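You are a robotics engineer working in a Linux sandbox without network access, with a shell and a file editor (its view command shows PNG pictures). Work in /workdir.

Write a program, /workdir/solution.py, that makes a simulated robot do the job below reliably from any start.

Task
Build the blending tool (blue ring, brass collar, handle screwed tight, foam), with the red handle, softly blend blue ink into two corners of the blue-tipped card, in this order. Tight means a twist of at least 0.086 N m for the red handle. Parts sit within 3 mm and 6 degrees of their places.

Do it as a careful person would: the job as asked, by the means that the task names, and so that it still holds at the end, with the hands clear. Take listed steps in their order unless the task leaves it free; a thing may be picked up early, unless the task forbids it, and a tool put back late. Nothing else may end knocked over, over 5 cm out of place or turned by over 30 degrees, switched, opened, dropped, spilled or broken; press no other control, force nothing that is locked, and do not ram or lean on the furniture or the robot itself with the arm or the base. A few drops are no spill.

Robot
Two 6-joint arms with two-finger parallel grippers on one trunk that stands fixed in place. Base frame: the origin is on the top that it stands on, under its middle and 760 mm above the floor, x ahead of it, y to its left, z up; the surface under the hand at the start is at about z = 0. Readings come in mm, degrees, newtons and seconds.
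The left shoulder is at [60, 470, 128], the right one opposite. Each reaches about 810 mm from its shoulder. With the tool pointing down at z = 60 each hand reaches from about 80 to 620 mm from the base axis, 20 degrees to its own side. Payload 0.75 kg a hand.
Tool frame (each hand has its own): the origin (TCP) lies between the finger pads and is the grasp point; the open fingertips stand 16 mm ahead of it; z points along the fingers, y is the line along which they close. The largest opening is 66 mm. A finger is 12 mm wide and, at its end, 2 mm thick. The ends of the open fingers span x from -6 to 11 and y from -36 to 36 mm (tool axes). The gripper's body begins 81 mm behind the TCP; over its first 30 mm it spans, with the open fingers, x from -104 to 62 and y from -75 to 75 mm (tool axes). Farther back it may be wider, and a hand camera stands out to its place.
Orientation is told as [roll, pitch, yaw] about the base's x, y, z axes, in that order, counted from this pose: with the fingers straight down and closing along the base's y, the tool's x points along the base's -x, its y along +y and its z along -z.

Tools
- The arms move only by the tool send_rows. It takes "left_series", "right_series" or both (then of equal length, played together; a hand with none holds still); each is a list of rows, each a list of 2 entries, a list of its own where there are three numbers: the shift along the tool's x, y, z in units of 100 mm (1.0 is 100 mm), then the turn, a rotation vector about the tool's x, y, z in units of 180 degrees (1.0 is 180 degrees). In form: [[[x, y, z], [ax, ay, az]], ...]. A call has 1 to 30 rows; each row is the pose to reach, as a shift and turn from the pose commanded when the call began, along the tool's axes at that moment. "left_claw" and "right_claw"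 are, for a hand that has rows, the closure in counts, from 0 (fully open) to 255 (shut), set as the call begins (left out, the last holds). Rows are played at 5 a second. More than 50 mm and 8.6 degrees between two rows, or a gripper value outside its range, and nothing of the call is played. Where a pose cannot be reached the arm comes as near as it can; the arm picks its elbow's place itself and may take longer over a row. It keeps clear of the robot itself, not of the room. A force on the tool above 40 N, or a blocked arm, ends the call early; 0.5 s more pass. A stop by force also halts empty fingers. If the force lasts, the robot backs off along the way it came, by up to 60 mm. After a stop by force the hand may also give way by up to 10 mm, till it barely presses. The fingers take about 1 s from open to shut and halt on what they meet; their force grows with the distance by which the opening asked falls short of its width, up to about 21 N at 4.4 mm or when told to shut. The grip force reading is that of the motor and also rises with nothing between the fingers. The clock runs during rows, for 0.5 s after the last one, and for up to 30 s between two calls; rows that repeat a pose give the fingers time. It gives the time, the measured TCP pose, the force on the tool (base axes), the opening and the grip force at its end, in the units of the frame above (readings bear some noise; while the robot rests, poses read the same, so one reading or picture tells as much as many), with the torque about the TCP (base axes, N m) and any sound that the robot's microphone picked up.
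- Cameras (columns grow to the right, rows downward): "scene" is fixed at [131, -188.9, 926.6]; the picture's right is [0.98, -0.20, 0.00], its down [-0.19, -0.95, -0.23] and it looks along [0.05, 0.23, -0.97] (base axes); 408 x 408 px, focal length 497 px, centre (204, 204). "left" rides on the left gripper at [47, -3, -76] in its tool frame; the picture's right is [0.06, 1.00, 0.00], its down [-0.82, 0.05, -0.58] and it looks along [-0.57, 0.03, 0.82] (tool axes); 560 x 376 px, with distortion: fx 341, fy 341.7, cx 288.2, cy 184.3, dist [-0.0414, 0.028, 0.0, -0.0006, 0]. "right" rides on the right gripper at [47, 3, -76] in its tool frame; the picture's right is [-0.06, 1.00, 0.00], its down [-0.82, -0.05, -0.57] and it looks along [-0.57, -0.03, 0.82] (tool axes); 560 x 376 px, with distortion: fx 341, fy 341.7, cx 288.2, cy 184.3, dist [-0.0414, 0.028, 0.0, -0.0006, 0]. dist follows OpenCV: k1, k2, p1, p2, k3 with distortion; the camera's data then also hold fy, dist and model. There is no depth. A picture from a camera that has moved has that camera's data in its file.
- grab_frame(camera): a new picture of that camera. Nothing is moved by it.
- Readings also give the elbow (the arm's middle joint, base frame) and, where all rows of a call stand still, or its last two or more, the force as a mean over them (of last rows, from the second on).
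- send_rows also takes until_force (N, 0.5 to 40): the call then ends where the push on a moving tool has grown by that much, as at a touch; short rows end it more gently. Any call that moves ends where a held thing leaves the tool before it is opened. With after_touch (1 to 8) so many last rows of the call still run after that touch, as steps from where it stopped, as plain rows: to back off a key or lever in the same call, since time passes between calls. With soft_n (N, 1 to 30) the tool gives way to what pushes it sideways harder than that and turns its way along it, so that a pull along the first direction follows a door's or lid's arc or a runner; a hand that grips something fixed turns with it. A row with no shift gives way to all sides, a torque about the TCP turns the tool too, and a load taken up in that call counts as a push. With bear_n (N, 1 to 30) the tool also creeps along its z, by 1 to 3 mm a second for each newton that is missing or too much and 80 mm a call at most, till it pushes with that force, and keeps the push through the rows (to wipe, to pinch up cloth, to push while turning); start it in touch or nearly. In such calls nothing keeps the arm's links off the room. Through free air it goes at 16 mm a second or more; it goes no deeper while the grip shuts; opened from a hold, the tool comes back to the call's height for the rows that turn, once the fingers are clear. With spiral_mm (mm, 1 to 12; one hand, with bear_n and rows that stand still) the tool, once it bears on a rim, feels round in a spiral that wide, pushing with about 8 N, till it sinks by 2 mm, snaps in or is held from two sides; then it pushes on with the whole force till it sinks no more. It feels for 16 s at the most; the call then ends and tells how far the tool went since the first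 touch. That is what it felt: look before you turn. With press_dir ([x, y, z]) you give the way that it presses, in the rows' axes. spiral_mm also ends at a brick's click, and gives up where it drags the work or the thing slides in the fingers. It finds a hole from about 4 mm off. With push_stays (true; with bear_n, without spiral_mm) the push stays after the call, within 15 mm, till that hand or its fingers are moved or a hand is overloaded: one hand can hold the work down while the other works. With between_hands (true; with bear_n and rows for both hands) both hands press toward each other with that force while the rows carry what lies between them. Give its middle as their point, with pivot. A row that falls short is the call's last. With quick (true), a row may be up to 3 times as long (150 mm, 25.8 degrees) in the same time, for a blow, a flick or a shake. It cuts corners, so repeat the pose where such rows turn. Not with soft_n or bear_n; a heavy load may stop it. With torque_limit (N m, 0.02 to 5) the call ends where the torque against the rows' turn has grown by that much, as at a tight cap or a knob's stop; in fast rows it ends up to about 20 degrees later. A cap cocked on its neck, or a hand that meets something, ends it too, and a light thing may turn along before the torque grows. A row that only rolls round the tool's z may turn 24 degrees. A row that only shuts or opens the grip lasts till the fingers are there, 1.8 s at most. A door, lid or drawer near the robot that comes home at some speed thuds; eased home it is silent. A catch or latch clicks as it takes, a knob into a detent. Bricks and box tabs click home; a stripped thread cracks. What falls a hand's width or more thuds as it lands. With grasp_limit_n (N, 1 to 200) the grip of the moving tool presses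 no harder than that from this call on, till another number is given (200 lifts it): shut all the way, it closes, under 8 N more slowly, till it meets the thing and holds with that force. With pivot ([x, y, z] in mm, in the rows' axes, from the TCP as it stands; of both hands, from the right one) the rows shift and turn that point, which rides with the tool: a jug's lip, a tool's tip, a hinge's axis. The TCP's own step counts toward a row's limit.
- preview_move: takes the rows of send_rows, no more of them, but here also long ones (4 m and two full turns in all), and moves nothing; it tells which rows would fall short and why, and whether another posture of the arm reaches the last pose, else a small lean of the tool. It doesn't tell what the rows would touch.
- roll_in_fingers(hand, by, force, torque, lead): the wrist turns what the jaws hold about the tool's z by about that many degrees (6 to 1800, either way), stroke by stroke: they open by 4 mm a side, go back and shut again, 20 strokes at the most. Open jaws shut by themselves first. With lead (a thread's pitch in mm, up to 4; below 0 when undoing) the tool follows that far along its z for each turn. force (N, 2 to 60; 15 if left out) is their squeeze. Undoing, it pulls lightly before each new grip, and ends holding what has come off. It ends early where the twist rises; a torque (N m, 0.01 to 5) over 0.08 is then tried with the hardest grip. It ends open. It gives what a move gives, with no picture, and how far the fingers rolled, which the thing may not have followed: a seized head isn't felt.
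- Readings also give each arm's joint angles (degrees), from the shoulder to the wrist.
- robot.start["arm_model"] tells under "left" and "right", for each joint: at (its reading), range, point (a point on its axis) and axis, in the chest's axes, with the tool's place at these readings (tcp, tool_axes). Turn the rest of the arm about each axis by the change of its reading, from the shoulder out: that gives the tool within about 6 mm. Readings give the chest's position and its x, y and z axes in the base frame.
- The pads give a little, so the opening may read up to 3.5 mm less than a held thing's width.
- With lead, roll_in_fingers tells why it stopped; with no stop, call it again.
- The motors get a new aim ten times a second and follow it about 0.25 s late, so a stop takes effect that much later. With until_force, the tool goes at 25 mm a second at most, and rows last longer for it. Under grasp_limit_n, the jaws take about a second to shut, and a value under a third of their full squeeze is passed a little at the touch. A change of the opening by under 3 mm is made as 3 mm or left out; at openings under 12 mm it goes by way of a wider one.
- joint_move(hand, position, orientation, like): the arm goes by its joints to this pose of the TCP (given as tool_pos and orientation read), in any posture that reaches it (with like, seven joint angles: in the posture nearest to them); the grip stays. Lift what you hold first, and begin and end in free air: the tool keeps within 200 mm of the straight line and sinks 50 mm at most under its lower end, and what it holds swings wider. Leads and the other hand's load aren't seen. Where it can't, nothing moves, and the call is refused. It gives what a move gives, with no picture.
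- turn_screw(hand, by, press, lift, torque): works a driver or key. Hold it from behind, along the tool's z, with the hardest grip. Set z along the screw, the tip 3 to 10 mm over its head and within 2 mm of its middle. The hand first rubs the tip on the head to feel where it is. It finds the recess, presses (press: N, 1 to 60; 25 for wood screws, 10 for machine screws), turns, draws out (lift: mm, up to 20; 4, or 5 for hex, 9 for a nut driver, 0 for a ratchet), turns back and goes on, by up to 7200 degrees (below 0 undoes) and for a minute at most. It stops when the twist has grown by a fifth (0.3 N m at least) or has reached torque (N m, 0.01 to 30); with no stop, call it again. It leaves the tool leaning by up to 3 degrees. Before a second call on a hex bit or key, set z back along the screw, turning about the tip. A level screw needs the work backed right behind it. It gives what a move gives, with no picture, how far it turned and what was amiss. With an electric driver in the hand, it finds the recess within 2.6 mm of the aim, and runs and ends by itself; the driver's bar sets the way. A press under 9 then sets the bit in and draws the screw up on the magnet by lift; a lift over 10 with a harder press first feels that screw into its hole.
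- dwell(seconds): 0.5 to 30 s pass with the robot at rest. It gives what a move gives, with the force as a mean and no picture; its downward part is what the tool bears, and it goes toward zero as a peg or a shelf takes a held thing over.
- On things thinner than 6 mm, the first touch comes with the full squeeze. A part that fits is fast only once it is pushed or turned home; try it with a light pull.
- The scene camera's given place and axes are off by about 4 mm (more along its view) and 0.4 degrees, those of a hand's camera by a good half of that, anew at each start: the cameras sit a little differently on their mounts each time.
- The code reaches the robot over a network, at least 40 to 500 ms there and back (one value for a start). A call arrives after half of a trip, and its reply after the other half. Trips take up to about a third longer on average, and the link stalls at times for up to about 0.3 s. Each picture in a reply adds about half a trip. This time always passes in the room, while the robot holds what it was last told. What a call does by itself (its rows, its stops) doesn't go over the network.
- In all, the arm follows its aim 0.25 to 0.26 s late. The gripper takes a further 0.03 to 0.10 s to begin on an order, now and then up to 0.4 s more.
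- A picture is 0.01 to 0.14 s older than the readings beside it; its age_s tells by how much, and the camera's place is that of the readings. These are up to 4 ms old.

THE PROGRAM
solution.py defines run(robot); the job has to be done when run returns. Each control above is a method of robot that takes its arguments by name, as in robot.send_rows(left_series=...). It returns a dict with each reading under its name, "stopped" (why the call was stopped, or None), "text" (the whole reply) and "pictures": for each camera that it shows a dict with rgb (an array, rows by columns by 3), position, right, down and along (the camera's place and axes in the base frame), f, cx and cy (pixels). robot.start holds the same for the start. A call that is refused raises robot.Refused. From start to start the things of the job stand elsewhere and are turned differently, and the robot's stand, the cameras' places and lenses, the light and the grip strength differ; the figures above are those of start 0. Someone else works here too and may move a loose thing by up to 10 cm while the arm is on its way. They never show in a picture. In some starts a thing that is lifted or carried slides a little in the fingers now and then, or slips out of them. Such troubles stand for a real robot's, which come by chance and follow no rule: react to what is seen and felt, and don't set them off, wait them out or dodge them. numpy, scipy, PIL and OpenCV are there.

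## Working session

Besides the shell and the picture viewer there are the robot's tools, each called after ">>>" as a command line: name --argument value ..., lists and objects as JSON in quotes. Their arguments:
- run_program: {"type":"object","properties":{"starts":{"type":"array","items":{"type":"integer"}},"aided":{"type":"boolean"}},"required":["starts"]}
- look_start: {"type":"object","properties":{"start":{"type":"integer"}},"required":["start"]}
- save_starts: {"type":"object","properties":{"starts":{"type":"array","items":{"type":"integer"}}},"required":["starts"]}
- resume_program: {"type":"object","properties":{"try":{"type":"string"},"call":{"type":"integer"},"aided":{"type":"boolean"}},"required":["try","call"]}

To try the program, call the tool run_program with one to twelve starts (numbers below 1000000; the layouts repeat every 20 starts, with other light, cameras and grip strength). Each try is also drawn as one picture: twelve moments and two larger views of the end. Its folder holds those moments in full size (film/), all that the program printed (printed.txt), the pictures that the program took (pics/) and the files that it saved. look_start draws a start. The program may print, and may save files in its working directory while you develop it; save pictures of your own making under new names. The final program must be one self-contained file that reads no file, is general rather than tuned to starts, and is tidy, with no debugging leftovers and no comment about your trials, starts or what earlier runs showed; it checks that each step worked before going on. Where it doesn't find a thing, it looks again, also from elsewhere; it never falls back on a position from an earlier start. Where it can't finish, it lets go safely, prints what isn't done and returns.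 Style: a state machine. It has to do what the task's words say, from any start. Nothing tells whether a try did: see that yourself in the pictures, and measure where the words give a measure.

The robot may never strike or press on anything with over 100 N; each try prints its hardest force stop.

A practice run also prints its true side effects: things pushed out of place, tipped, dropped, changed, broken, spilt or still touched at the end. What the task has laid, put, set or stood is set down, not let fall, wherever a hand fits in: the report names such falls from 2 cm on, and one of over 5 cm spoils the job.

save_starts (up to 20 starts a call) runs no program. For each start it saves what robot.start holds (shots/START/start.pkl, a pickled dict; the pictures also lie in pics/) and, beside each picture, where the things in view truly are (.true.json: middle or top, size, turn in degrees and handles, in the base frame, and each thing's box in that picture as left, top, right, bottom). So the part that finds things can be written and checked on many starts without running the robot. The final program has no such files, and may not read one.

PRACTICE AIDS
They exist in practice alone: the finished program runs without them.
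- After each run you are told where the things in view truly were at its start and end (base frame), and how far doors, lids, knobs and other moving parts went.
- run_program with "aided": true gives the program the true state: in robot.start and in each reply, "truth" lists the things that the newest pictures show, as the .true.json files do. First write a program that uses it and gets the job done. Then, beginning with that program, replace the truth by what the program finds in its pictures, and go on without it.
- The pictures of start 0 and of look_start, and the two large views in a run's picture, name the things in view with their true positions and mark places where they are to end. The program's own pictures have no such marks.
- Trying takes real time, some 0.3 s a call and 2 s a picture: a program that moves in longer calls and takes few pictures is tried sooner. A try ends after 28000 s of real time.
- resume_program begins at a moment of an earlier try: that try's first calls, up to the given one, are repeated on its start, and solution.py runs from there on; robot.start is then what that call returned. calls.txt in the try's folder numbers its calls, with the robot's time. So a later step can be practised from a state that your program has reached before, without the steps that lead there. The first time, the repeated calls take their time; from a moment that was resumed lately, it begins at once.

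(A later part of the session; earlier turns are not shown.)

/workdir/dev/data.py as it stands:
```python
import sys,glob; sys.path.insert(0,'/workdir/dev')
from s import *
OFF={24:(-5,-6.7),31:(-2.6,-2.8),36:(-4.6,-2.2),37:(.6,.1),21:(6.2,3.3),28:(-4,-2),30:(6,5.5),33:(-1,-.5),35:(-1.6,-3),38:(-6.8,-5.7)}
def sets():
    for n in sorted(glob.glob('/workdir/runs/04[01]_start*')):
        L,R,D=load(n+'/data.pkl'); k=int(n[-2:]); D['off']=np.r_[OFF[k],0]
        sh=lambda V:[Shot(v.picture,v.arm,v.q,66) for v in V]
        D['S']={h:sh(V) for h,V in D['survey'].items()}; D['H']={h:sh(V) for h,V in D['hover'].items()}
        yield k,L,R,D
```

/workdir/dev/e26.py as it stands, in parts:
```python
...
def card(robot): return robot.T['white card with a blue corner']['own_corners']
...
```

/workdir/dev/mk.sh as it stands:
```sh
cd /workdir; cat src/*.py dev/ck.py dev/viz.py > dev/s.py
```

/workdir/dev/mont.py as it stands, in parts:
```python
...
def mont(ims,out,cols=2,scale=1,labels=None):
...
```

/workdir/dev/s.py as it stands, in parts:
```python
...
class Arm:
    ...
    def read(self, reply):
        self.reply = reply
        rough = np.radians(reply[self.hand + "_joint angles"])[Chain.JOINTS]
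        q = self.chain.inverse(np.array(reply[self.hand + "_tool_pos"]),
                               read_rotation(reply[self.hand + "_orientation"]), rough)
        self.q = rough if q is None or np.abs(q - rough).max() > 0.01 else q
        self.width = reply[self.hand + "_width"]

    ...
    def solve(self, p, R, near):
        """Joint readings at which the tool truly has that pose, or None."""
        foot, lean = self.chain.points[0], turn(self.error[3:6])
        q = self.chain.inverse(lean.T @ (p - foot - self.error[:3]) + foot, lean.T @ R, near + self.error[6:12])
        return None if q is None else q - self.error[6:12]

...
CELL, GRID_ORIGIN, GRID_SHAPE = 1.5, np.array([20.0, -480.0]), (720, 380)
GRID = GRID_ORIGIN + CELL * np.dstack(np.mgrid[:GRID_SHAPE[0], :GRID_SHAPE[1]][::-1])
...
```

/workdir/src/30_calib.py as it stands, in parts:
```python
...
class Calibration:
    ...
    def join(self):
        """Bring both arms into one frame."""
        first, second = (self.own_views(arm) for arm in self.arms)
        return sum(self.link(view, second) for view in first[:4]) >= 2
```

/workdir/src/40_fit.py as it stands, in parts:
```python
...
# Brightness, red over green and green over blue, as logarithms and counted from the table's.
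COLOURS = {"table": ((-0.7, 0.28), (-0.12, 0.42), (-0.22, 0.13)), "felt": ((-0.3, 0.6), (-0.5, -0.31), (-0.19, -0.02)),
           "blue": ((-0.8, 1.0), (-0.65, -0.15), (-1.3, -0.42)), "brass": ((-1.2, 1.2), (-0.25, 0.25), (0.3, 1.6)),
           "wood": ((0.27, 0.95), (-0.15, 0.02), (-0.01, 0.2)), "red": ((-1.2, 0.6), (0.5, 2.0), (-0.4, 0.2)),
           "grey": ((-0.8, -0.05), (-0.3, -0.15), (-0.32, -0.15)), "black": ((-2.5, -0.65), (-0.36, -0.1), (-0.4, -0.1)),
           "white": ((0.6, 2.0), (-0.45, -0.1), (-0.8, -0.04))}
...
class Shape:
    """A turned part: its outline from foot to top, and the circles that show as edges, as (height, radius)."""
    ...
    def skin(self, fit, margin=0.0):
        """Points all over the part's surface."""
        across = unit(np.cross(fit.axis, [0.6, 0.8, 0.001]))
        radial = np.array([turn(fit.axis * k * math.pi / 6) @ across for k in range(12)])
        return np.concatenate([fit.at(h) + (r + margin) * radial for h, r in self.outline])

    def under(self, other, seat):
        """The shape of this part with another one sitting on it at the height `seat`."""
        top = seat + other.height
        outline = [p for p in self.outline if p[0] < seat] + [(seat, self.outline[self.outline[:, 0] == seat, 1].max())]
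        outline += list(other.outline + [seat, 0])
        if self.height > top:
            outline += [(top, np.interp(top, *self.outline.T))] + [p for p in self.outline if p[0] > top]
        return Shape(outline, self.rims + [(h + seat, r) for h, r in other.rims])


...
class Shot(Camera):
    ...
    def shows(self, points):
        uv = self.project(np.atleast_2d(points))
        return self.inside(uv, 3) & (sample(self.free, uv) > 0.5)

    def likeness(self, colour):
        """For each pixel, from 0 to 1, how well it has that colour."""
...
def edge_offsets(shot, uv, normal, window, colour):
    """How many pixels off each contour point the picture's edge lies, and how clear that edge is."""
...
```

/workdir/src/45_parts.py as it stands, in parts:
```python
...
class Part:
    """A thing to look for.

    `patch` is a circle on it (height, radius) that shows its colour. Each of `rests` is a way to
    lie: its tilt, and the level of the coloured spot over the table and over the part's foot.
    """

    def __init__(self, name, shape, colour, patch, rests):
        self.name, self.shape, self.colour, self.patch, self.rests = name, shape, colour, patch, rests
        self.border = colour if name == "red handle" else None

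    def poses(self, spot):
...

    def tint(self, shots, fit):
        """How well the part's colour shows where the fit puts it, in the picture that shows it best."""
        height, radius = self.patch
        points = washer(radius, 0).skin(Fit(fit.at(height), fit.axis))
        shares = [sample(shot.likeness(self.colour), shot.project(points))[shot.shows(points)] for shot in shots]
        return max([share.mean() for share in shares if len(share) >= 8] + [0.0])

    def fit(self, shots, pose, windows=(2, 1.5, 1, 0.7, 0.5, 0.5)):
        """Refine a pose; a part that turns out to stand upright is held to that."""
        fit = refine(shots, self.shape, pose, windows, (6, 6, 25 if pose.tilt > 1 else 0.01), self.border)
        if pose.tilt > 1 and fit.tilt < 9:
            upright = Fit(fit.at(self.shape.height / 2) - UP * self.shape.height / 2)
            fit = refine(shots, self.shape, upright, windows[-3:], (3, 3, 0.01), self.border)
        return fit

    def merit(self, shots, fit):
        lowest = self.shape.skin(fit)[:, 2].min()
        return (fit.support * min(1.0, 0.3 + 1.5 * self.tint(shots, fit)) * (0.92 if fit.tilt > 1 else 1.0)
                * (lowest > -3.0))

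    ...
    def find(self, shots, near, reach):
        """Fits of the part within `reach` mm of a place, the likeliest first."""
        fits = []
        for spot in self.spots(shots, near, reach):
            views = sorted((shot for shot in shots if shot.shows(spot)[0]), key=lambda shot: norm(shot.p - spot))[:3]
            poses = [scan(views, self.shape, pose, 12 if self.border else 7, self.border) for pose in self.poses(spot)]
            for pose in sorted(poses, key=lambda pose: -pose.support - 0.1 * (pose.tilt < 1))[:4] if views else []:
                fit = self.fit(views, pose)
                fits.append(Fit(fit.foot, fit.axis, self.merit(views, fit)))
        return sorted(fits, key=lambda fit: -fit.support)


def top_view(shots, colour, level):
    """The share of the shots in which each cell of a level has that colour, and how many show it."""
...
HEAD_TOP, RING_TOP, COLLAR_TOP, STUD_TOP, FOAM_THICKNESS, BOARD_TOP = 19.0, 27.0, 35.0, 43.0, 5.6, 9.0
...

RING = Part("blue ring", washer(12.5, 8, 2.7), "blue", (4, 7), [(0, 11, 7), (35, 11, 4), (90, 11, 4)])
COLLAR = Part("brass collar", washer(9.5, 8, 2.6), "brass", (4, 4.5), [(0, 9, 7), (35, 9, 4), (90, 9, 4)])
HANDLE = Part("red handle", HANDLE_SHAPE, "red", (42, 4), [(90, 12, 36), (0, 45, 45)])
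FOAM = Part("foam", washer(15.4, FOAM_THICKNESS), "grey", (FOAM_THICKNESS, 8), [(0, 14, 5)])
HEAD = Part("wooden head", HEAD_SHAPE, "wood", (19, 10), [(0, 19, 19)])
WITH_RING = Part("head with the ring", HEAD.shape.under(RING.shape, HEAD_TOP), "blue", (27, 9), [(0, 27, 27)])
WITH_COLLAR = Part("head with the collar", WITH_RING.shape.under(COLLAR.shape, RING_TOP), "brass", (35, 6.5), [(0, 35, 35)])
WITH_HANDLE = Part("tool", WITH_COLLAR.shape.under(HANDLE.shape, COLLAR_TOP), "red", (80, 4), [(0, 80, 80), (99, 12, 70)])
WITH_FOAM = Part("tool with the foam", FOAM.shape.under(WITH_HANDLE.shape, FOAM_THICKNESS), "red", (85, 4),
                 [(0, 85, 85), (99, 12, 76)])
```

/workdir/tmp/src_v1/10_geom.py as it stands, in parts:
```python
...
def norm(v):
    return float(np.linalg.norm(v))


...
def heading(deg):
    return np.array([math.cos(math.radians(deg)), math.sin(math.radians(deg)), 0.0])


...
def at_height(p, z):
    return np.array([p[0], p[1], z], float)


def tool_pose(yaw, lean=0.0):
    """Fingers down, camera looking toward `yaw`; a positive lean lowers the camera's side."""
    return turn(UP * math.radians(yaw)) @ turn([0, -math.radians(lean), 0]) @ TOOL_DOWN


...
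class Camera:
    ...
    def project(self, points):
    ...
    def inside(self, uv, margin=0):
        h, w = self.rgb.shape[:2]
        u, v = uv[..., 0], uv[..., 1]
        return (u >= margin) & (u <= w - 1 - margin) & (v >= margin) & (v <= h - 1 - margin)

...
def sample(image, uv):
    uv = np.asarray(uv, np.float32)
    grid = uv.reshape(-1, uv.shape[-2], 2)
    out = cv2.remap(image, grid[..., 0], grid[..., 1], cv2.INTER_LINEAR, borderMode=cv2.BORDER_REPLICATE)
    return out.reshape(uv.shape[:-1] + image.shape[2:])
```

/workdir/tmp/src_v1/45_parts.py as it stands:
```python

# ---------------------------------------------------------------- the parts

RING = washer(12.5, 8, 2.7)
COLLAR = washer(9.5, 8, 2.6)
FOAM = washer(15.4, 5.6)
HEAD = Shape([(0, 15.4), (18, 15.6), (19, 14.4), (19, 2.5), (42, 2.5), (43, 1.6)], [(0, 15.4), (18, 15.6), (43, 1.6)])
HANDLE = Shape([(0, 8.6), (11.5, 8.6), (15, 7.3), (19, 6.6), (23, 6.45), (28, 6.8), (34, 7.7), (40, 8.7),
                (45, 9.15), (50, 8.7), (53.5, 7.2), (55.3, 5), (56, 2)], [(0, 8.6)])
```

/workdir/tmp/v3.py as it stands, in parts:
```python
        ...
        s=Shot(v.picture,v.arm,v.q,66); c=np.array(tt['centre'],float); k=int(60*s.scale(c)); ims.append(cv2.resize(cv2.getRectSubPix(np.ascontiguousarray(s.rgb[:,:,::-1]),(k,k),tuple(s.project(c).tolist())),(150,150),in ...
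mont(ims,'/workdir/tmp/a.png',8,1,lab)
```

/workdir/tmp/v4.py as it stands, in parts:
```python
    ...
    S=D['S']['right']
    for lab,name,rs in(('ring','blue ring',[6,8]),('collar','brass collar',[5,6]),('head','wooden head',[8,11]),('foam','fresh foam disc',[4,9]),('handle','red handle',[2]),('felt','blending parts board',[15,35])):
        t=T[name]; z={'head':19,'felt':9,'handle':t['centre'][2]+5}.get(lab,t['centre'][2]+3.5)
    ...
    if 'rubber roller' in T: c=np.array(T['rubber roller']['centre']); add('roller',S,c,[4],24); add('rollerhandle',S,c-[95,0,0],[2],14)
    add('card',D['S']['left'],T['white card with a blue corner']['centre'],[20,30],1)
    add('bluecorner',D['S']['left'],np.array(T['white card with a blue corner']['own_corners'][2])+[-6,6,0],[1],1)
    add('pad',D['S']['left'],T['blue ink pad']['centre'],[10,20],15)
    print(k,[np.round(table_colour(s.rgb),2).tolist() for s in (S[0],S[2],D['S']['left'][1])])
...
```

```bash
cd /workdir && python - <<'E'
s=open('src/45_parts.py').read()
s=s.replace('''`patch` is a circle on it (height, radius) that shows its colour.''','''`patches` are circles on it (height, radius) that show its colour.''')
s=s.replace("colour, patch, rests):","colour, patches, rests):").replace("self.patch, self.rests = name, shape, colour, patch, rests","self.patches, self.rests = name, shape, colour, patches, rests")
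a=s.index('    def tint('); b=s.index('    def fit(')
s=s[:a]+'''    def tint(self, shots, fit):
        """How well the part's colour shows where the fit puts it; glare may spoil it in some of the shots."""
        points = Shape(self.patches, []).skin(fit)
        shares = [sample(shot.likeness(self.colour), shot.project(points))[shot.shows(points)] for shot in shots]
        shares = [share.mean() for share in shares if len(share) >= len(points) / 3] or [0.0]
        return (max(shares) + np.mean(shares)) / 2

'''+s[b:]
s=s.replace('''        return (fit.support * min(1.0, 0.3 + 1.5 * self.tint(shots, fit)) * (0.92 if fit.tilt > 1 else 1.0)
                * (lowest > -3.0))''','''        tint = min(1.0, self.tint(shots, fit) / (0.4 if self.colour == "brass" else 0.75))
        return fit.support * (0.3 + 0.7 * tint ** 2) * (0.95 if fit.tilt > 1 else 1.0) * (lowest > -3.0)''')
s=s.replace('''self.merit(views, fit)))''','''self.merit(views, fit) * (1.0 if len(views) > 1 else 0.8)))''')
s=s.replace('"blue", (4, 7)','"blue", [(4, 7)]').replace('"brass", (4, 4.5)','"brass", [(4, 4.5)]').replace('"red", (42, 4)','"red", [(4, 4), (22, 3), (45, 4)]').replace('(FOAM_THICKNESS, 8)','[(FOAM_THICKNESS, 8)]').replace('(19, 10)','[(19, 10)]').replace('(27, 9)','[(27, 9)]').replace('(35, 6.5)','[(35, 6.5)]').replace('"red", (80, 4)','"red", [(42, 4), (80, 4)]').replace('"red", (85, 4)','"red", [(48, 4), (85, 4)]')
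open('src/45_parts.py','w').write(s)
E
cat > src/50_room.py <<'E'


# ---------------------------------------------------------------- flat things: board, card and ink pad

class Slab:
    """A flat, oblong thing whose colour reaches from the level `foot` up to `top`."""

    def __init__(self, name, length, width, colour, foot, top):
        self.name, self.half, self.colour, self.foot, self.top = name, np.array([length, width]) / 2, colour, foot, top

    def track(self, shots, place, windows=(14, 10, 6, 3, 2, 1.5)):
        """Move a place onto the border of the slab's colour."""
        ticks = np.linspace(-0.9, 0.9, 21)
        flat = np.array([(t, side) for t in ticks for side in (-1, 1)] + [(side, t) for t in ticks for side in (-1, 1)])
        for window in windows:
            H, g, agree, seen = np.diag([0.01, 0.01, 20.0]), np.zeros(3), 0.0, 0
            for shot in shots:
                points, outs = place.at(flat * self.half), np.trunc(flat) @ place.axes
                points[:, 2] = np.where(((shot.p - points) * outs).sum(1) > 0, self.foot, self.top)
                shown = shot.shows(points)
                if not shown.any():
                    continue
                points, outs, uv = points[shown], outs[shown], shot.project(points[shown])
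                offset, strength = edge_offsets(shot, uv, (shot.project(points + 0.5 * outs) - uv), 2 * window, self.colour)
                offset = offset / 2
                J = np.c_[outs[:, :2], np.cross(points - place.centre, outs)[:, 2]]
                weight = strength / (1 + (offset / (0.5 * window)) ** 2)
                H, g = H + J.T @ (J * weight[:, None]), g + J.T @ (weight * offset)
                agree, seen = agree + (strength * (np.abs(offset) < 0.7 + 0.1 * (self.top - self.foot) + 0.8)).sum(), seen + len(uv)
            step = np.linalg.solve(H, g)
            place = Place(self, place.centre + [step[0], step[1], 0], place.yaw + math.degrees(step[2]),
                          agree / max(seen, 0.4 * len(flat)))
        return place

    def find(self, shots):
        """Places of slabs like this one in the shots, the clearest first."""
        mask = (top_view(shots, self.colour, self.top)[0] > 0.5).astype(np.uint8)
        places = []
        for contour in cv2.findContours(cv2.morphologyEx(mask, cv2.MORPH_OPEN, np.ones((5, 5))),
                                        cv2.RETR_EXTERNAL, cv2.CHAIN_APPROX_SIMPLE)[0]:
            centre, sides, yaw = cv2.minAreaRect(contour)
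            if 0.5 < cv2.contourArea(contour) * CELL ** 2 / (4 * self.half.prod()) < 1.6:
                place = Place(self, at_height(GRID_ORIGIN + CELL * np.array(centre), self.top), yaw + 90 * (sides[1] > sides[0]))
                place = self.track(shots, place)
                inner = place.at(np.random.default_rng(0).uniform(-0.8, 0.8, (60, 2)) * self.half)
                filled = on_grid(mask.astype(np.float32), inner).mean()
                places.append(Place(self, place.centre, place.yaw, place.support * min(1.0, filled / 0.75)))
        return sorted((place for place in places if place.support > 0.45), key=lambda place: -place.support)


class Place:
    """Where a slab lies, and the share of its edges that the pictures confirm."""

    def __init__(self, slab, centre, yaw, support=0.0):
        self.slab, self.centre, self.yaw, self.support = slab, centre, yaw, support
        self.axes = np.array([heading(yaw), heading(yaw + 90)])

    def at(self, local):
        return self.centre + np.asarray(local, float) @ self.axes

    def beyond(self, points):
        """How far points lie outside the slab's edges, seen from above."""
        past = np.abs((points - self.centre) @ self.axes.T) - self.slab.half
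        return gap_of(past[..., 0], past[..., 1])


def gap_of(sideways, upward):
    """The signed distance from a box, given the distances beyond two of its faces."""
    return np.hypot(np.maximum(sideways, 0), np.maximum(upward, 0)) + np.minimum(np.maximum(sideways, upward), 0)


def on_grid(image, points):
    return sample(image, (points[:, :2] - GRID_ORIGIN) / CELL)


FELT, FRAME = Slab("parts board", 102, 102, "felt", BOARD_TOP, BOARD_TOP), 4.0
CARD = Slab("blue-tipped card", 139.7, 108, "white", 0.0, 0.5)
PAD = Slab("open ink pad", 95, 68, "black", 2.0, 15.0)
CORNERS = np.array([(1, 1), (-1, 1), (-1, -1), (1, -1)])


def corner_tints(shots, card):
    """How blue each corner of the card is (log of blue over red, counted from the card's white); NaN if unseen."""
    def blueness(shot, local):
        points = card.at(local)
        colour = sample(shot.colour, shot.project(points))
        good = shot.shows(points) & (colour[:, 0] > 0.25) & (colour[:, 1] < -0.12)
        return -(colour[good, 1] + colour[good, 2]), good.mean()

    inset = np.array([(a, b) for a in range(3, 17) for b in range(3, 17) if a + b <= 21])
    middle = np.array([(a, b) for a in range(-66, 67, 4) for b in range(-50, 51, 4)])
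    tints = np.full((len(shots), 4), np.nan)
    for row, shot in zip(tints, shots):
        white, share = blueness(shot, middle)
        for k, corner in enumerate(CORNERS if share > 0.25 else []):
            blue, share = blueness(shot, corner * (CARD.half - inset))
            if share > 0.7:
                row[k] = blue.mean() - np.percentile(white, 35)
    return np.array([max((tint for tint in column if tint == tint), default=np.nan) for column in tints.T])


# ---------------------------------------------------------------- the room

class Room:
    """What is known of the table: the job's things at their places, and where other things stand."""
    LOW, HIGH = 30.0, 55.0

    def __init__(self):
        self.floor = np.zeros(GRID_SHAPE, bool)
        self.fits, self.places, self.foreign = {}, {}, None

    def chart(self, shots):
        share, count = top_view(shots, "table", 0.0)
        self.floor = np.where(count > 0.5, share > 0.4, self.floor)
        self.foreign = None

    def note(self, part, fit):
        """Enter a part's place; the cells that it hides count as bare."""
        self.fits[part] = fit
        outline = (part.shape.skin(fit, 9)[:, :2] - GRID_ORIGIN) / CELL
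        self.floor |= cv2.fillConvexPoly(np.zeros(GRID_SHAPE, np.uint8), cv2.convexHull(outline.astype(np.int32)), 1) > 0
        self.foreign = None

    def note_slab(self, place):
        self.places[place.slab] = place
        self.floor |= place.beyond(np.dstack([GRID, np.zeros(GRID_SHAPE)])) < (FRAME + 5 if place.slab is FELT else 3)
        self.foreign = None

    def foreign_maps(self):
        """Distances from other things; slim ones are taken to be low, broad ones high."""
        if self.foreign is None:
            self.foreign = []
            for size, height in ((3, self.LOW), (23, self.HIGH)):
                disc = cv2.getStructuringElement(cv2.MORPH_ELLIPSE, (size, size))
                taken = cv2.morphologyEx(1 - self.floor.astype(np.uint8), cv2.MORPH_OPEN, disc)
                away, within = (cv2.distanceTransform(mask, cv2.DIST_L2, 3) for mask in (1 - taken, taken))
                self.foreign.append((CELL * (away - within), height))
        return self.foreign

    def known_gaps(self, points, without=None):
        """The distances of a cloud of points from each known thing."""
        x, y, z = points.T
        radius, from_arms = np.hypot(x, y), np.hypot(x - 50, np.abs(y) - 470)
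        gaps = [radius.min() - 35, gap_of(radius - 52, z - 35).min(), gap_of(from_arms - 110, z - 100).min()]
        for slab, place in self.places.items():
            if slab is not CARD:
                gaps.append(gap_of(place.beyond(points) - FRAME * (slab is FELT), z - slab.top).min())
        for part, fit in self.fits.items():
            if part is not without:
                gaps.append(part.shape.distance(fit, points))
        return np.array(gaps)

    def foreign_gaps(self, points):
        return np.array([gap_of(on_grid(away, points), points[:, 2] - height).min() for away, height in self.foreign_maps()])

    def gap(self, points, without=None):
        return min(self.known_gaps(points, without).min(), self.foreign_gaps(points).min())

    def ease(self, points, without=None, enough=12.0):
        """How roomy it is for a cloud of points: 0 at best, below -100 where it meets a known thing."""
        known = self.known_gaps(points, without)
        return ((np.minimum(known, enough) - enough).sum() + 200 * min(known.min(), 0) - 100 * (known.min() < 0)
                + (np.clip(self.foreign_gaps(points), -enough, enough) - enough).sum())

    def level(self, point):
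        """The height of the ground under a point."""
        return BOARD_TOP if FELT in self.places and self.places[FELT].beyond(point) < FRAME else 0.0
E
python - <<'E'
s=open('/workdir/src/40_fit.py').read()
s=s.replace('''    def under(self, other, seat):''','''    def distance(self, fit, points):
        """The least distance of the points from the part, below 0 if one lies inside."""
        d = points - fit.foot
        h = d @ fit.axis
        r = np.sqrt(np.maximum((d * d).sum(1) - h * h, 0))
        return min(gap_of(r - max(r0, r1), np.maximum(h0 - h, h - h1)).min()
                   for (h0, r0), (h1, r1) in zip(self.outline[:-1], self.outline[1:]) if h1 > h0)

    def under(self, other, seat):''')
open('/workdir/src/40_fit.py','w').write(s)
s=open('/workdir/src/50_room.py').read()
a=s.index('def gap_of'); b=s.index('def on_grid')
g=s[a:b]; s=s[:a]+s[b:]
open('/workdir/src/50_room.py','w').write(s)
s=open('/workdir/src/10_geom.py').read()
s=s.replace('def tool_pose(',g+'def tool_pose(')
open('/workdir/src/10_geom.py','w').write(s)
E
sh dev/mk.sh; cat > tmp/t3.py <<'E'
import sys; sys.path.insert(0,'/workdir/dev')
from data import *
ims=[]
for k,L,R,D in sets():
    T={**D['end'],**D['truth']}; room=Room(); SR,SL=D['S']['right'],D['S']['left']; room.chart(SR+SL); out=[]
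    for slab,name,S in((FELT,'blending parts board',SR),(CARD,'white card with a blue corner',SL),(PAD,'blue ink pad',SL)):
        F=slab.find(S); c=np.array(T[name]['centre'])+D['off']
        out.append(slab.name[-5:]+' '+' '.join(f"{np.round(f.centre-c,0)[:2]} y{(f.yaw-T[name].get('yaw',0)+45)%90-45:.0f} {f.support:.2f}"+(str(corner_tints(S,f)) if slab is CARD else '') for f in F))
        if F: room.note_slab(F[0])
    for part in(RING,COLLAR,HANDLE,FOAM,HEAD):
        F=part.find(SR,np.array([270,-150,0]),300); room.note(part,F[0]); out.append('%.2f|%.2f'%(F[0].support,max([g.support for g in F if norm(g.foot-F[0].foot)>15]+[0])))
    print(k,*out,sep='  ')
    (a,_),(b,_)=room.foreign_maps(); im=np.full(GRID_SHAPE+(3,),230,np.uint8); im[a<0]=(150,150,150); im[b<0]=(70,70,70)
    G=np.dstack([GRID,np.zeros(GRID_SHAPE)])
    for p in room.places.values(): im[np.abs(p.beyond(G))<1]=(0,160,0)
    for part,f in room.fits.items():
        for u in ((part.shape.skin(f)[:,:2]-GRID_ORIGIN)/CELL).astype(int): im[u[1],u[0]]=(0,0,255)
    ims.append(im)
mont(ims,'/workdir/tmp/a.png',5,.6)
E
python tmp/t3.py
```

```text
24  board [ 0. -1.] y-1 0.50   card [ -5. 348.] y2 0.99[ nan  nan 0.   0.01] [ 4. -1.] y-1 0.98[-0.    0.19  0.   -0.  ]  k pad [ 3. -1.] y-1 0.54  0.74|0.00  0.79|0.53  0.73|0.62  0.77|0.31  0.72|0.35
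31  board [-1.  1.] y-1 0.75   card [ 1. -0.] y-0 0.98[0.   0.19 0.   0.  ]  k pad [1. 2.] y-1 0.53  0.84|0.00  0.79|0.15  0.80|0.58  0.88|0.19  0.82|0.44
36  board [-2.  0.] y-0 0.65   card [ 2. -1.] y-1 0.98[0.   0.13 0.   0.  ]  k pad   0.84|0.00  0.61|0.24  0.78|0.61  0.85|0.39  0.81|0.35
37  board [-2. -0.] y0 0.56   card [ 0. -0.] y-0 1.00[ 0.   -0.    0.    0.17]  k pad [-1.  1.] y-2 0.49  0.88|0.00  0.68|0.18  0.82|0.62  0.83|0.31  0.79|0.40
21  board [ 0. -2.] y0 0.53   card [-2. -0.] y0 0.99[0.01 0.2  0.   0.02] [-20. 349.] y4 0.93[nan nan -0.  0.]  k pad [-6. -0.] y1 0.62  0.77|0.00  0.80|0.53  0.65|0.56  0.78|0.26  0.75|0.25
28  board    card [ 1. -1.] y-0 1.00[0.   0.16 0.   0.  ]  k pad [-1.  1.] y-0 0.51  0.78|0.00  0.76|0.25  0.73|0.59  0.78|0.27  0.76|0.38
30  board [ 1. -1.] y0 0.66   card [-3. -1.] y1 1.00[ 0.01  0.18 -0.    0.01]  k pad [-5. -0.] y1 0.45  0.82|0.00  0.83|0.16  0.69|0.48  0.85|0.31  0.76|0.34
33  board [-1. -2.] y-0 0.55   card [-0. -0.] y-0 0.99[ 0.01  0.21 -0.    0.01]  k pad [-2.  2.] y0 0.59  0.85|0.00  0.89|0.00  0.76|0.55  0.85|0.19  0.79|0.42
35  board [-3.  1.] y0 0.57   card [ 1. -0.] y-0 0.98[0.   0.02 0.04 0.23]  k pad [-1.  2.] y0 0.56  0.63|0.00  0.68|0.24  0.70|0.55  0.74|0.33  0.76|0.40
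38  board [-1. -1.] y-1 0.52   card [ 4. -0.] y-1 0.99[-0.    0.    0.01  0.18]  k pad [2. 1.] y-0 0.46  0.83|0.00  0.80|0.31  0.60|0.39  0.85|0.30  0.79|0.38
```

View /workdir/tmp/a.png

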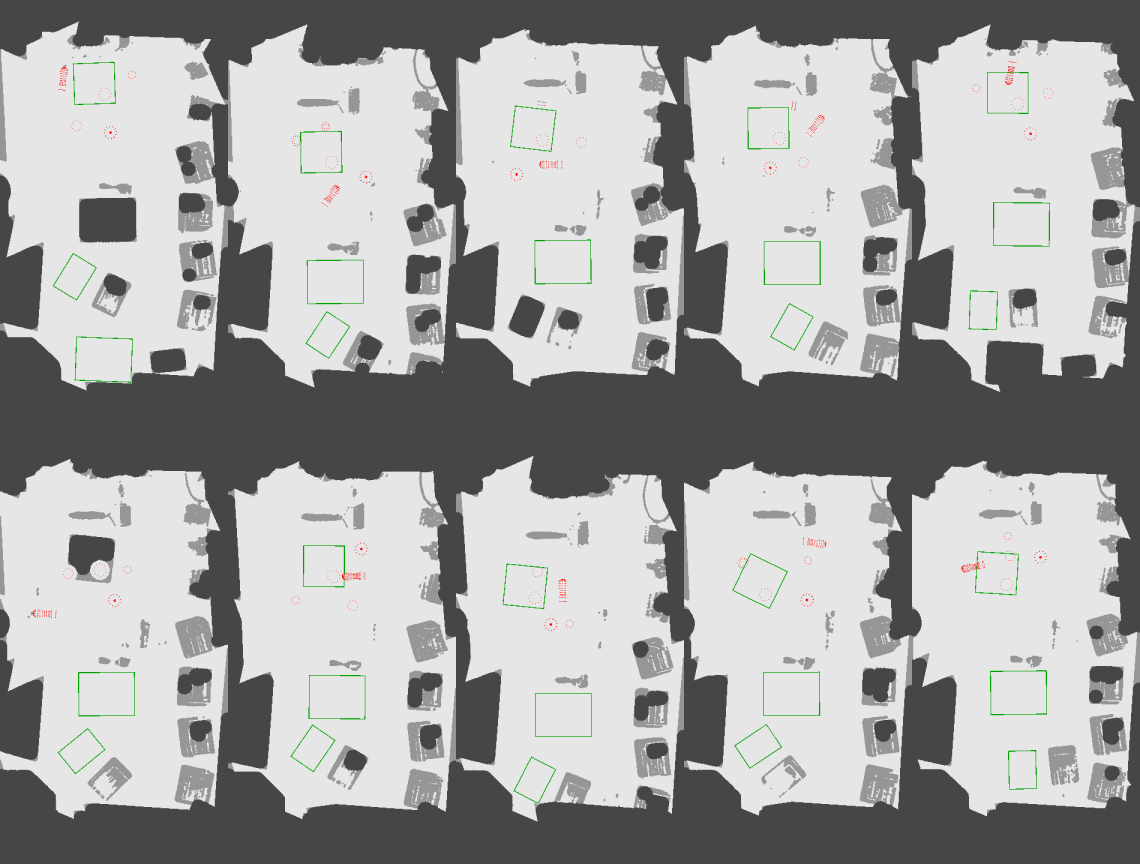

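```bash
cd /workdir && cat > tmp/t4.py <<'E'
import sys; sys.path.insert(0,'/workdir/dev')
from data import *
ims=[]
for k,L,R,D in sets():
    if k not in(28,36,35): continue
    T={**D['end'],**D['truth']}; SR,SL=D['S']['right'],D['S']['left']
    for slab,name,S in((FELT,'blending parts board',SR[1:3]),(PAD,'blue ink pad',SL[1:])):
        pl=Place(slab,at_height(np.array(T[name]['centre'])+D['off'],slab.top),T[name]['yaw'])
        for s in S:
            g=np.dstack(np.mgrid[-65:65:.75,-65:65:.75][::-1]); P=pl.at(g); uv=s.project(P)
            im=sample(s.rgb,uv)[...,::-1].copy(); lk=(sample(s.likeness(slab.colour),uv)*255).astype(np.uint8); lk=cv2.cvtColor(lk,cv2.COLOR_GRAY2BGR)
            e=np.abs(pl.beyond(P))<.4; lk[e]=(0,0,255); ims+=[im,lk]
mont(ims,'/workdir/tmp/a.png',8,1)
E
python tmp/t4.py
```

```text
(no output)
```

View /workdir/tmp/a.png

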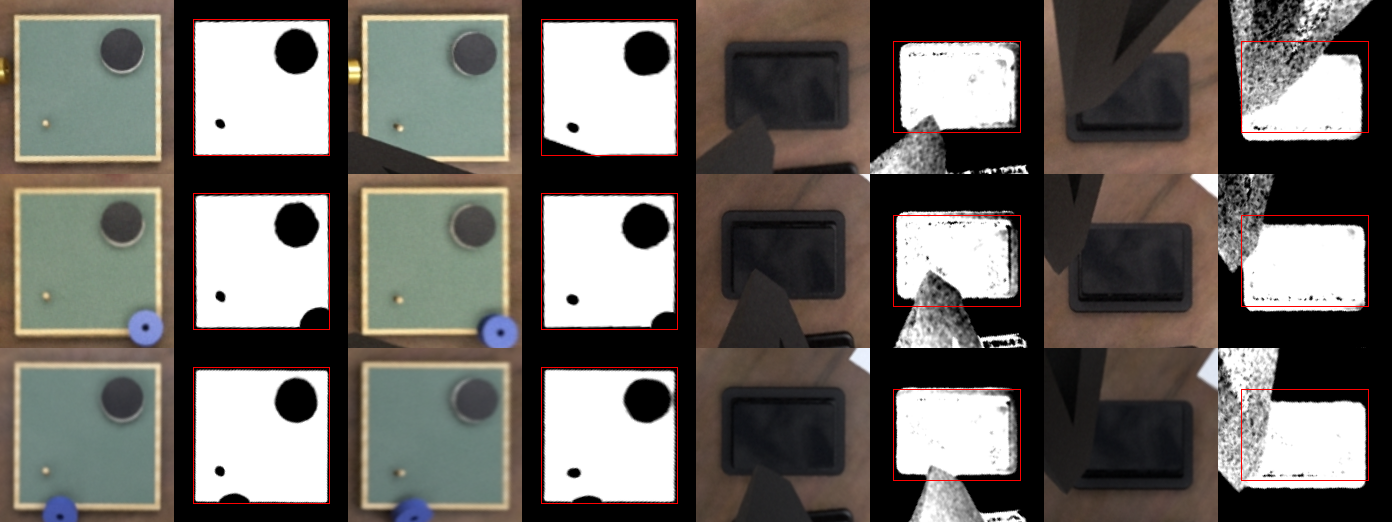

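```bash
cd /workdir && python - <<'E'
s=open('src/50_room.py').read()
s=s.replace('''    """A flat, oblong thing whose colour reaches from the level `foot` up to `top`."""

    def __init__(self, name, length, width, colour, foot, top):
        self.name, self.half, self.colour, self.foot, self.top = name, np.array([length, width]) / 2, colour, foot, top
''','''    """A flat, oblong thing. Its coloured outline reaches from the level `foot` up to `top`."""

    def __init__(self, name, size, colour, foot, top):
        self.name, self.colour, self.foot, self.top = name, colour, foot, top
        self.half, self.height = np.array(size[:2]) / 2, size[2]
''')
s=s.replace('''FELT, FRAME = Slab("parts board", 102, 102, "felt", BOARD_TOP, BOARD_TOP), 4.0
CARD = Slab("blue-tipped card", 139.7, 108, "white", 0.0, 0.5)
PAD = Slab("open ink pad", 95, 68, "black", 2.0, 15.0)''','''FELT, FRAME = Slab("parts board", (99, 99, BOARD_TOP), "felt", BOARD_TOP, BOARD_TOP), 5.5
CARD = Slab("blue-tipped card", (139.7, 108, 0.5), "white", 0.0, 0.5)
PAD = Slab("open ink pad", (94, 66, 15), "black", 0.0, 5.0)''')
s=s.replace("z - slab.top).min())","z - slab.height).min())")
s=s.replace("0.7 + 0.1 * (self.top - self.foot) + 0.8","2.0")
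s=s.replace("share > 0.4, self.floor)","share > 0.55, self.floor)")
s=s.replace('''                taken = cv2.morphologyEx(1 - self.floor.astype(np.uint8), cv2.MORPH_OPEN, disc)
''','''                taken = cv2.morphologyEx(1 - self.floor.astype(np.uint8), cv2.MORPH_OPEN, disc)
''')
open('src/50_room.py','w').write(s)
s=open('src/40_fit.py').read()
s=s.replace('"black": ((-2.5, -0.65), (-0.36, -0.1), (-0.4, -0.1))','"black": ((-2.5, -0.35), (-0.4, -0.1), (-0.45, -0.09))').replace('"table": ((-0.7, 0.28), (-0.12, 0.42), (-0.22, 0.13))','"table": ((-0.7, 0.26), (-0.11, 0.42), (-0.22, 0.11))')
open('src/40_fit.py','w').write(s)
E
sh dev/mk.sh; python tmp/t3.py
```

```text
24  board [-0.  0.] y-1 0.97   card [ 4. -1.] y-1 0.99[-0.    0.19  0.   -0.  ] [ -5. 348.] y2 0.99[ nan  nan 0.   0.01]  k pad [5. 0.] y-0 0.95  0.74|0.00  0.79|0.53  0.73|0.62  0.77|0.31  0.72|0.35
31  board [-1.  1.] y-1 0.98   card [ 1. -0.] y-0 0.99[0.   0.19 0.   0.  ]  k pad [1. 1.] y-0 0.96  0.84|0.00  0.79|0.15  0.80|0.58  0.88|0.19  0.82|0.44
36  board [-1.  0.] y-0 1.00   card [ 2. -1.] y-1 0.99[0.   0.13 0.   0.  ]  k pad [2. 0.] y-0 0.86  0.84|0.00  0.61|0.24  0.78|0.61  0.85|0.39  0.81|0.35
37  board [-1. -0.] y0 0.99   card [ 0. -0.] y-0 1.00[ 0.   -0.    0.    0.17]  k pad [-0.  0.] y0 0.79  0.88|0.00  0.68|0.18  0.82|0.62  0.83|0.31  0.79|0.40
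21  board [ 0. -0.] y1 0.95   card [-2. -0.] y0 1.00[0.01 0.2  0.   0.02] [-20. 349.] y4 0.93[nan nan -0.  0.]  k pad [-5. -0.] y1 0.96  0.77|0.00  0.80|0.53  0.65|0.56  0.78|0.26  0.75|0.25
28  board [-0.  1.] y-0 0.93   card [ 1. -1.] y-0 1.00[0.   0.16 0.   0.  ]  k pad [ 0. -0.] y-0 0.94  0.78|0.00  0.76|0.25  0.73|0.59  0.78|0.27  0.76|0.38
30  board [ 1. -1.] y1 0.96   card [-3. -1.] y1 1.00[ 0.01  0.18 -0.    0.01]  k pad [-5. -1.] y1 0.90  0.82|0.00  0.83|0.16  0.69|0.48  0.85|0.31  0.76|0.34
33  board [-0. -1.] y-0 0.91   card [-0. -0.] y-0 0.99[ 0.01  0.21 -0.    0.01]  k pad [-1.  1.] y0 0.85  0.85|0.00  0.89|0.00  0.76|0.55  0.85|0.19  0.79|0.42
35  board [-1.  0.] y0 0.97   card [ 1. -0.] y-0 1.00[0.   0.02 0.04 0.23]  k pad [1. 1.] y0 0.92  0.63|0.00  0.68|0.24  0.70|0.55  0.74|0.33  0.76|0.40
38  board [0. 0.] y-0 0.86   card [ 4. -0.] y-1 1.00[-0.    0.    0.01  0.18]  k pad [5. 1.] y-1 0.87  0.83|0.00  0.80|0.31  0.60|0.39  0.85|0.30  0.79|0.38
```

View /workdir/tmp/a.png

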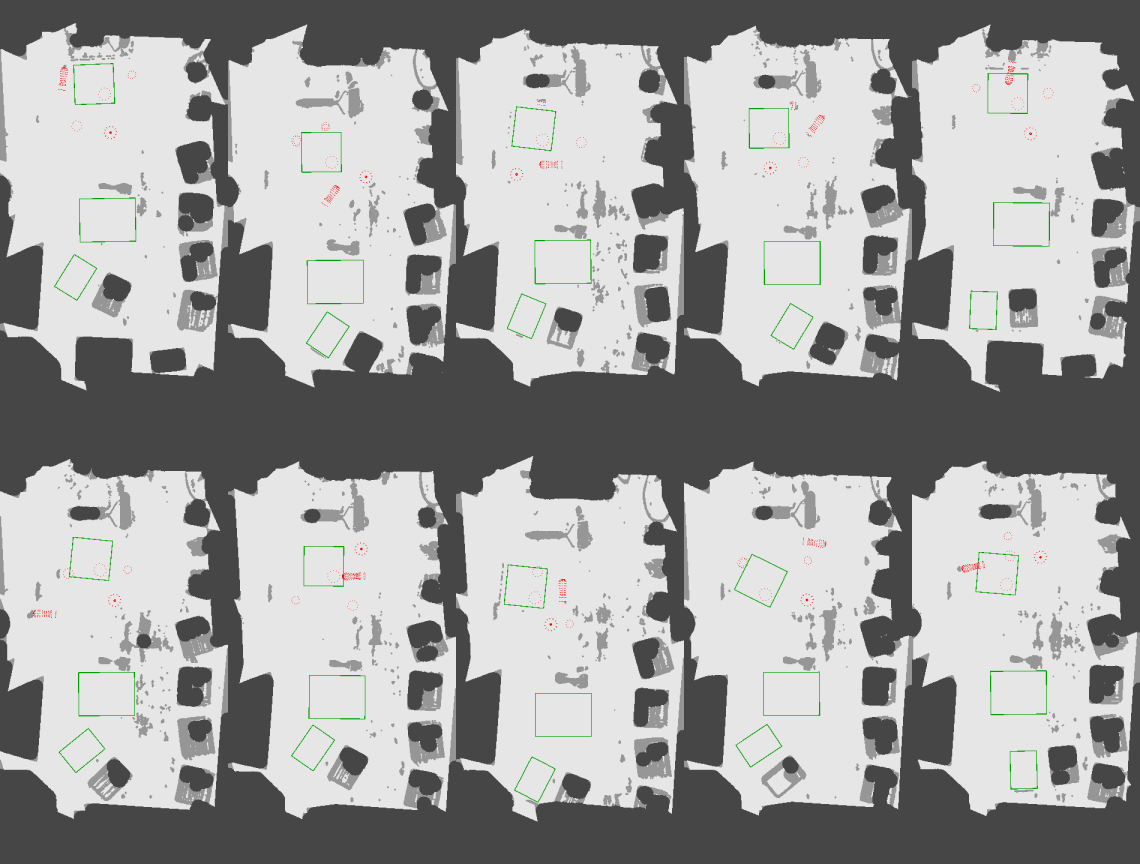

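```bash
cd /workdir && sed -i 's/"table": ((-0.7, 0.26), (-0.11, 0.42), (-0.22, 0.11))/"table": ((-0.8, 0.3), (-0.16, 0.42), (-0.22, 0.085))/' src/40_fit.py && sed -i 's/share > 0.55, self.floor/share > 0.45, self.floor/' src/50_room.py && sh dev/mk.sh; python tmp/t3.py >/dev/null
```

```text
(no output)
```

View /workdir/tmp/a.png

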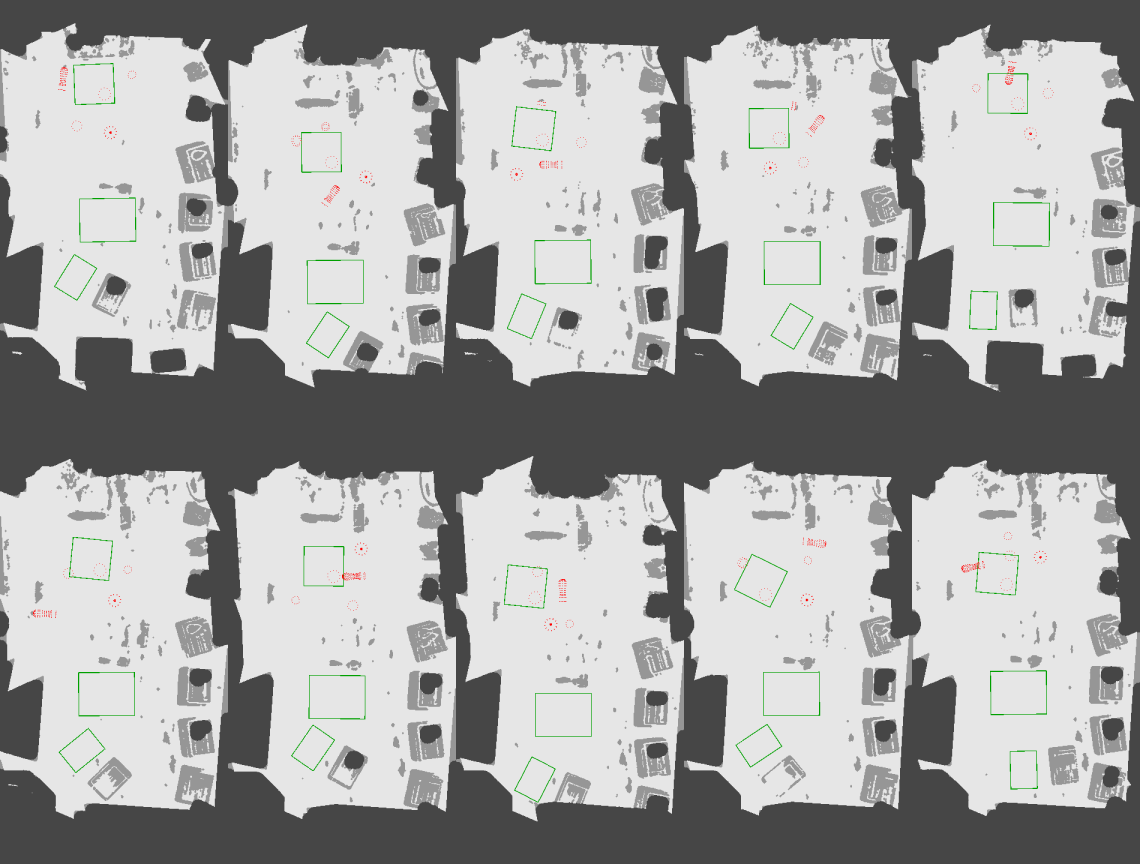

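```bash
cd /workdir && sed -i 's/"table": ((-0.8, 0.3), (-0.16, 0.42), (-0.22, 0.085))/"table": ((-0.75, 0.31), (-0.16, 0.45), (-0.25, 0.17))/' src/40_fit.py && sed -i 's/share > 0.45, self.floor/share > 0.62, self.floor/' src/50_room.py && python - <<'E'
s=open('/workdir/src/50_room.py').read()
a=s.index('            self.foreign = []'); b=s.index('        return self.foreign')
s=s[:a]+'''            self.foreign, taken = [], 1 - self.floor.astype(np.uint8)
            for steps, height in ((((cv2.MORPH_OPEN, 3), (cv2.MORPH_CLOSE, 11)), self.LOW), (((cv2.MORPH_OPEN, 31),), self.HIGH)):
                for step, size in steps:
                    taken = cv2.morphologyEx(taken, step, cv2.getStructuringElement(cv2.MORPH_ELLIPSE, (size, size)))
                away, within = (cv2.distanceTransform(mask, cv2.DIST_L2, 3) for mask in (1 - taken, taken))
                self.foreign.append((CELL * (away - within), height))
'''+s[b:]
s=s.replace("LOW, HIGH = 30.0, 55.0","LOW, HIGH = 35.0, 55.0")
open('/workdir/src/50_room.py','w').write(s)
E
sh dev/mk.sh; python tmp/t3.py >/dev/null
```

```text
(no output)
```

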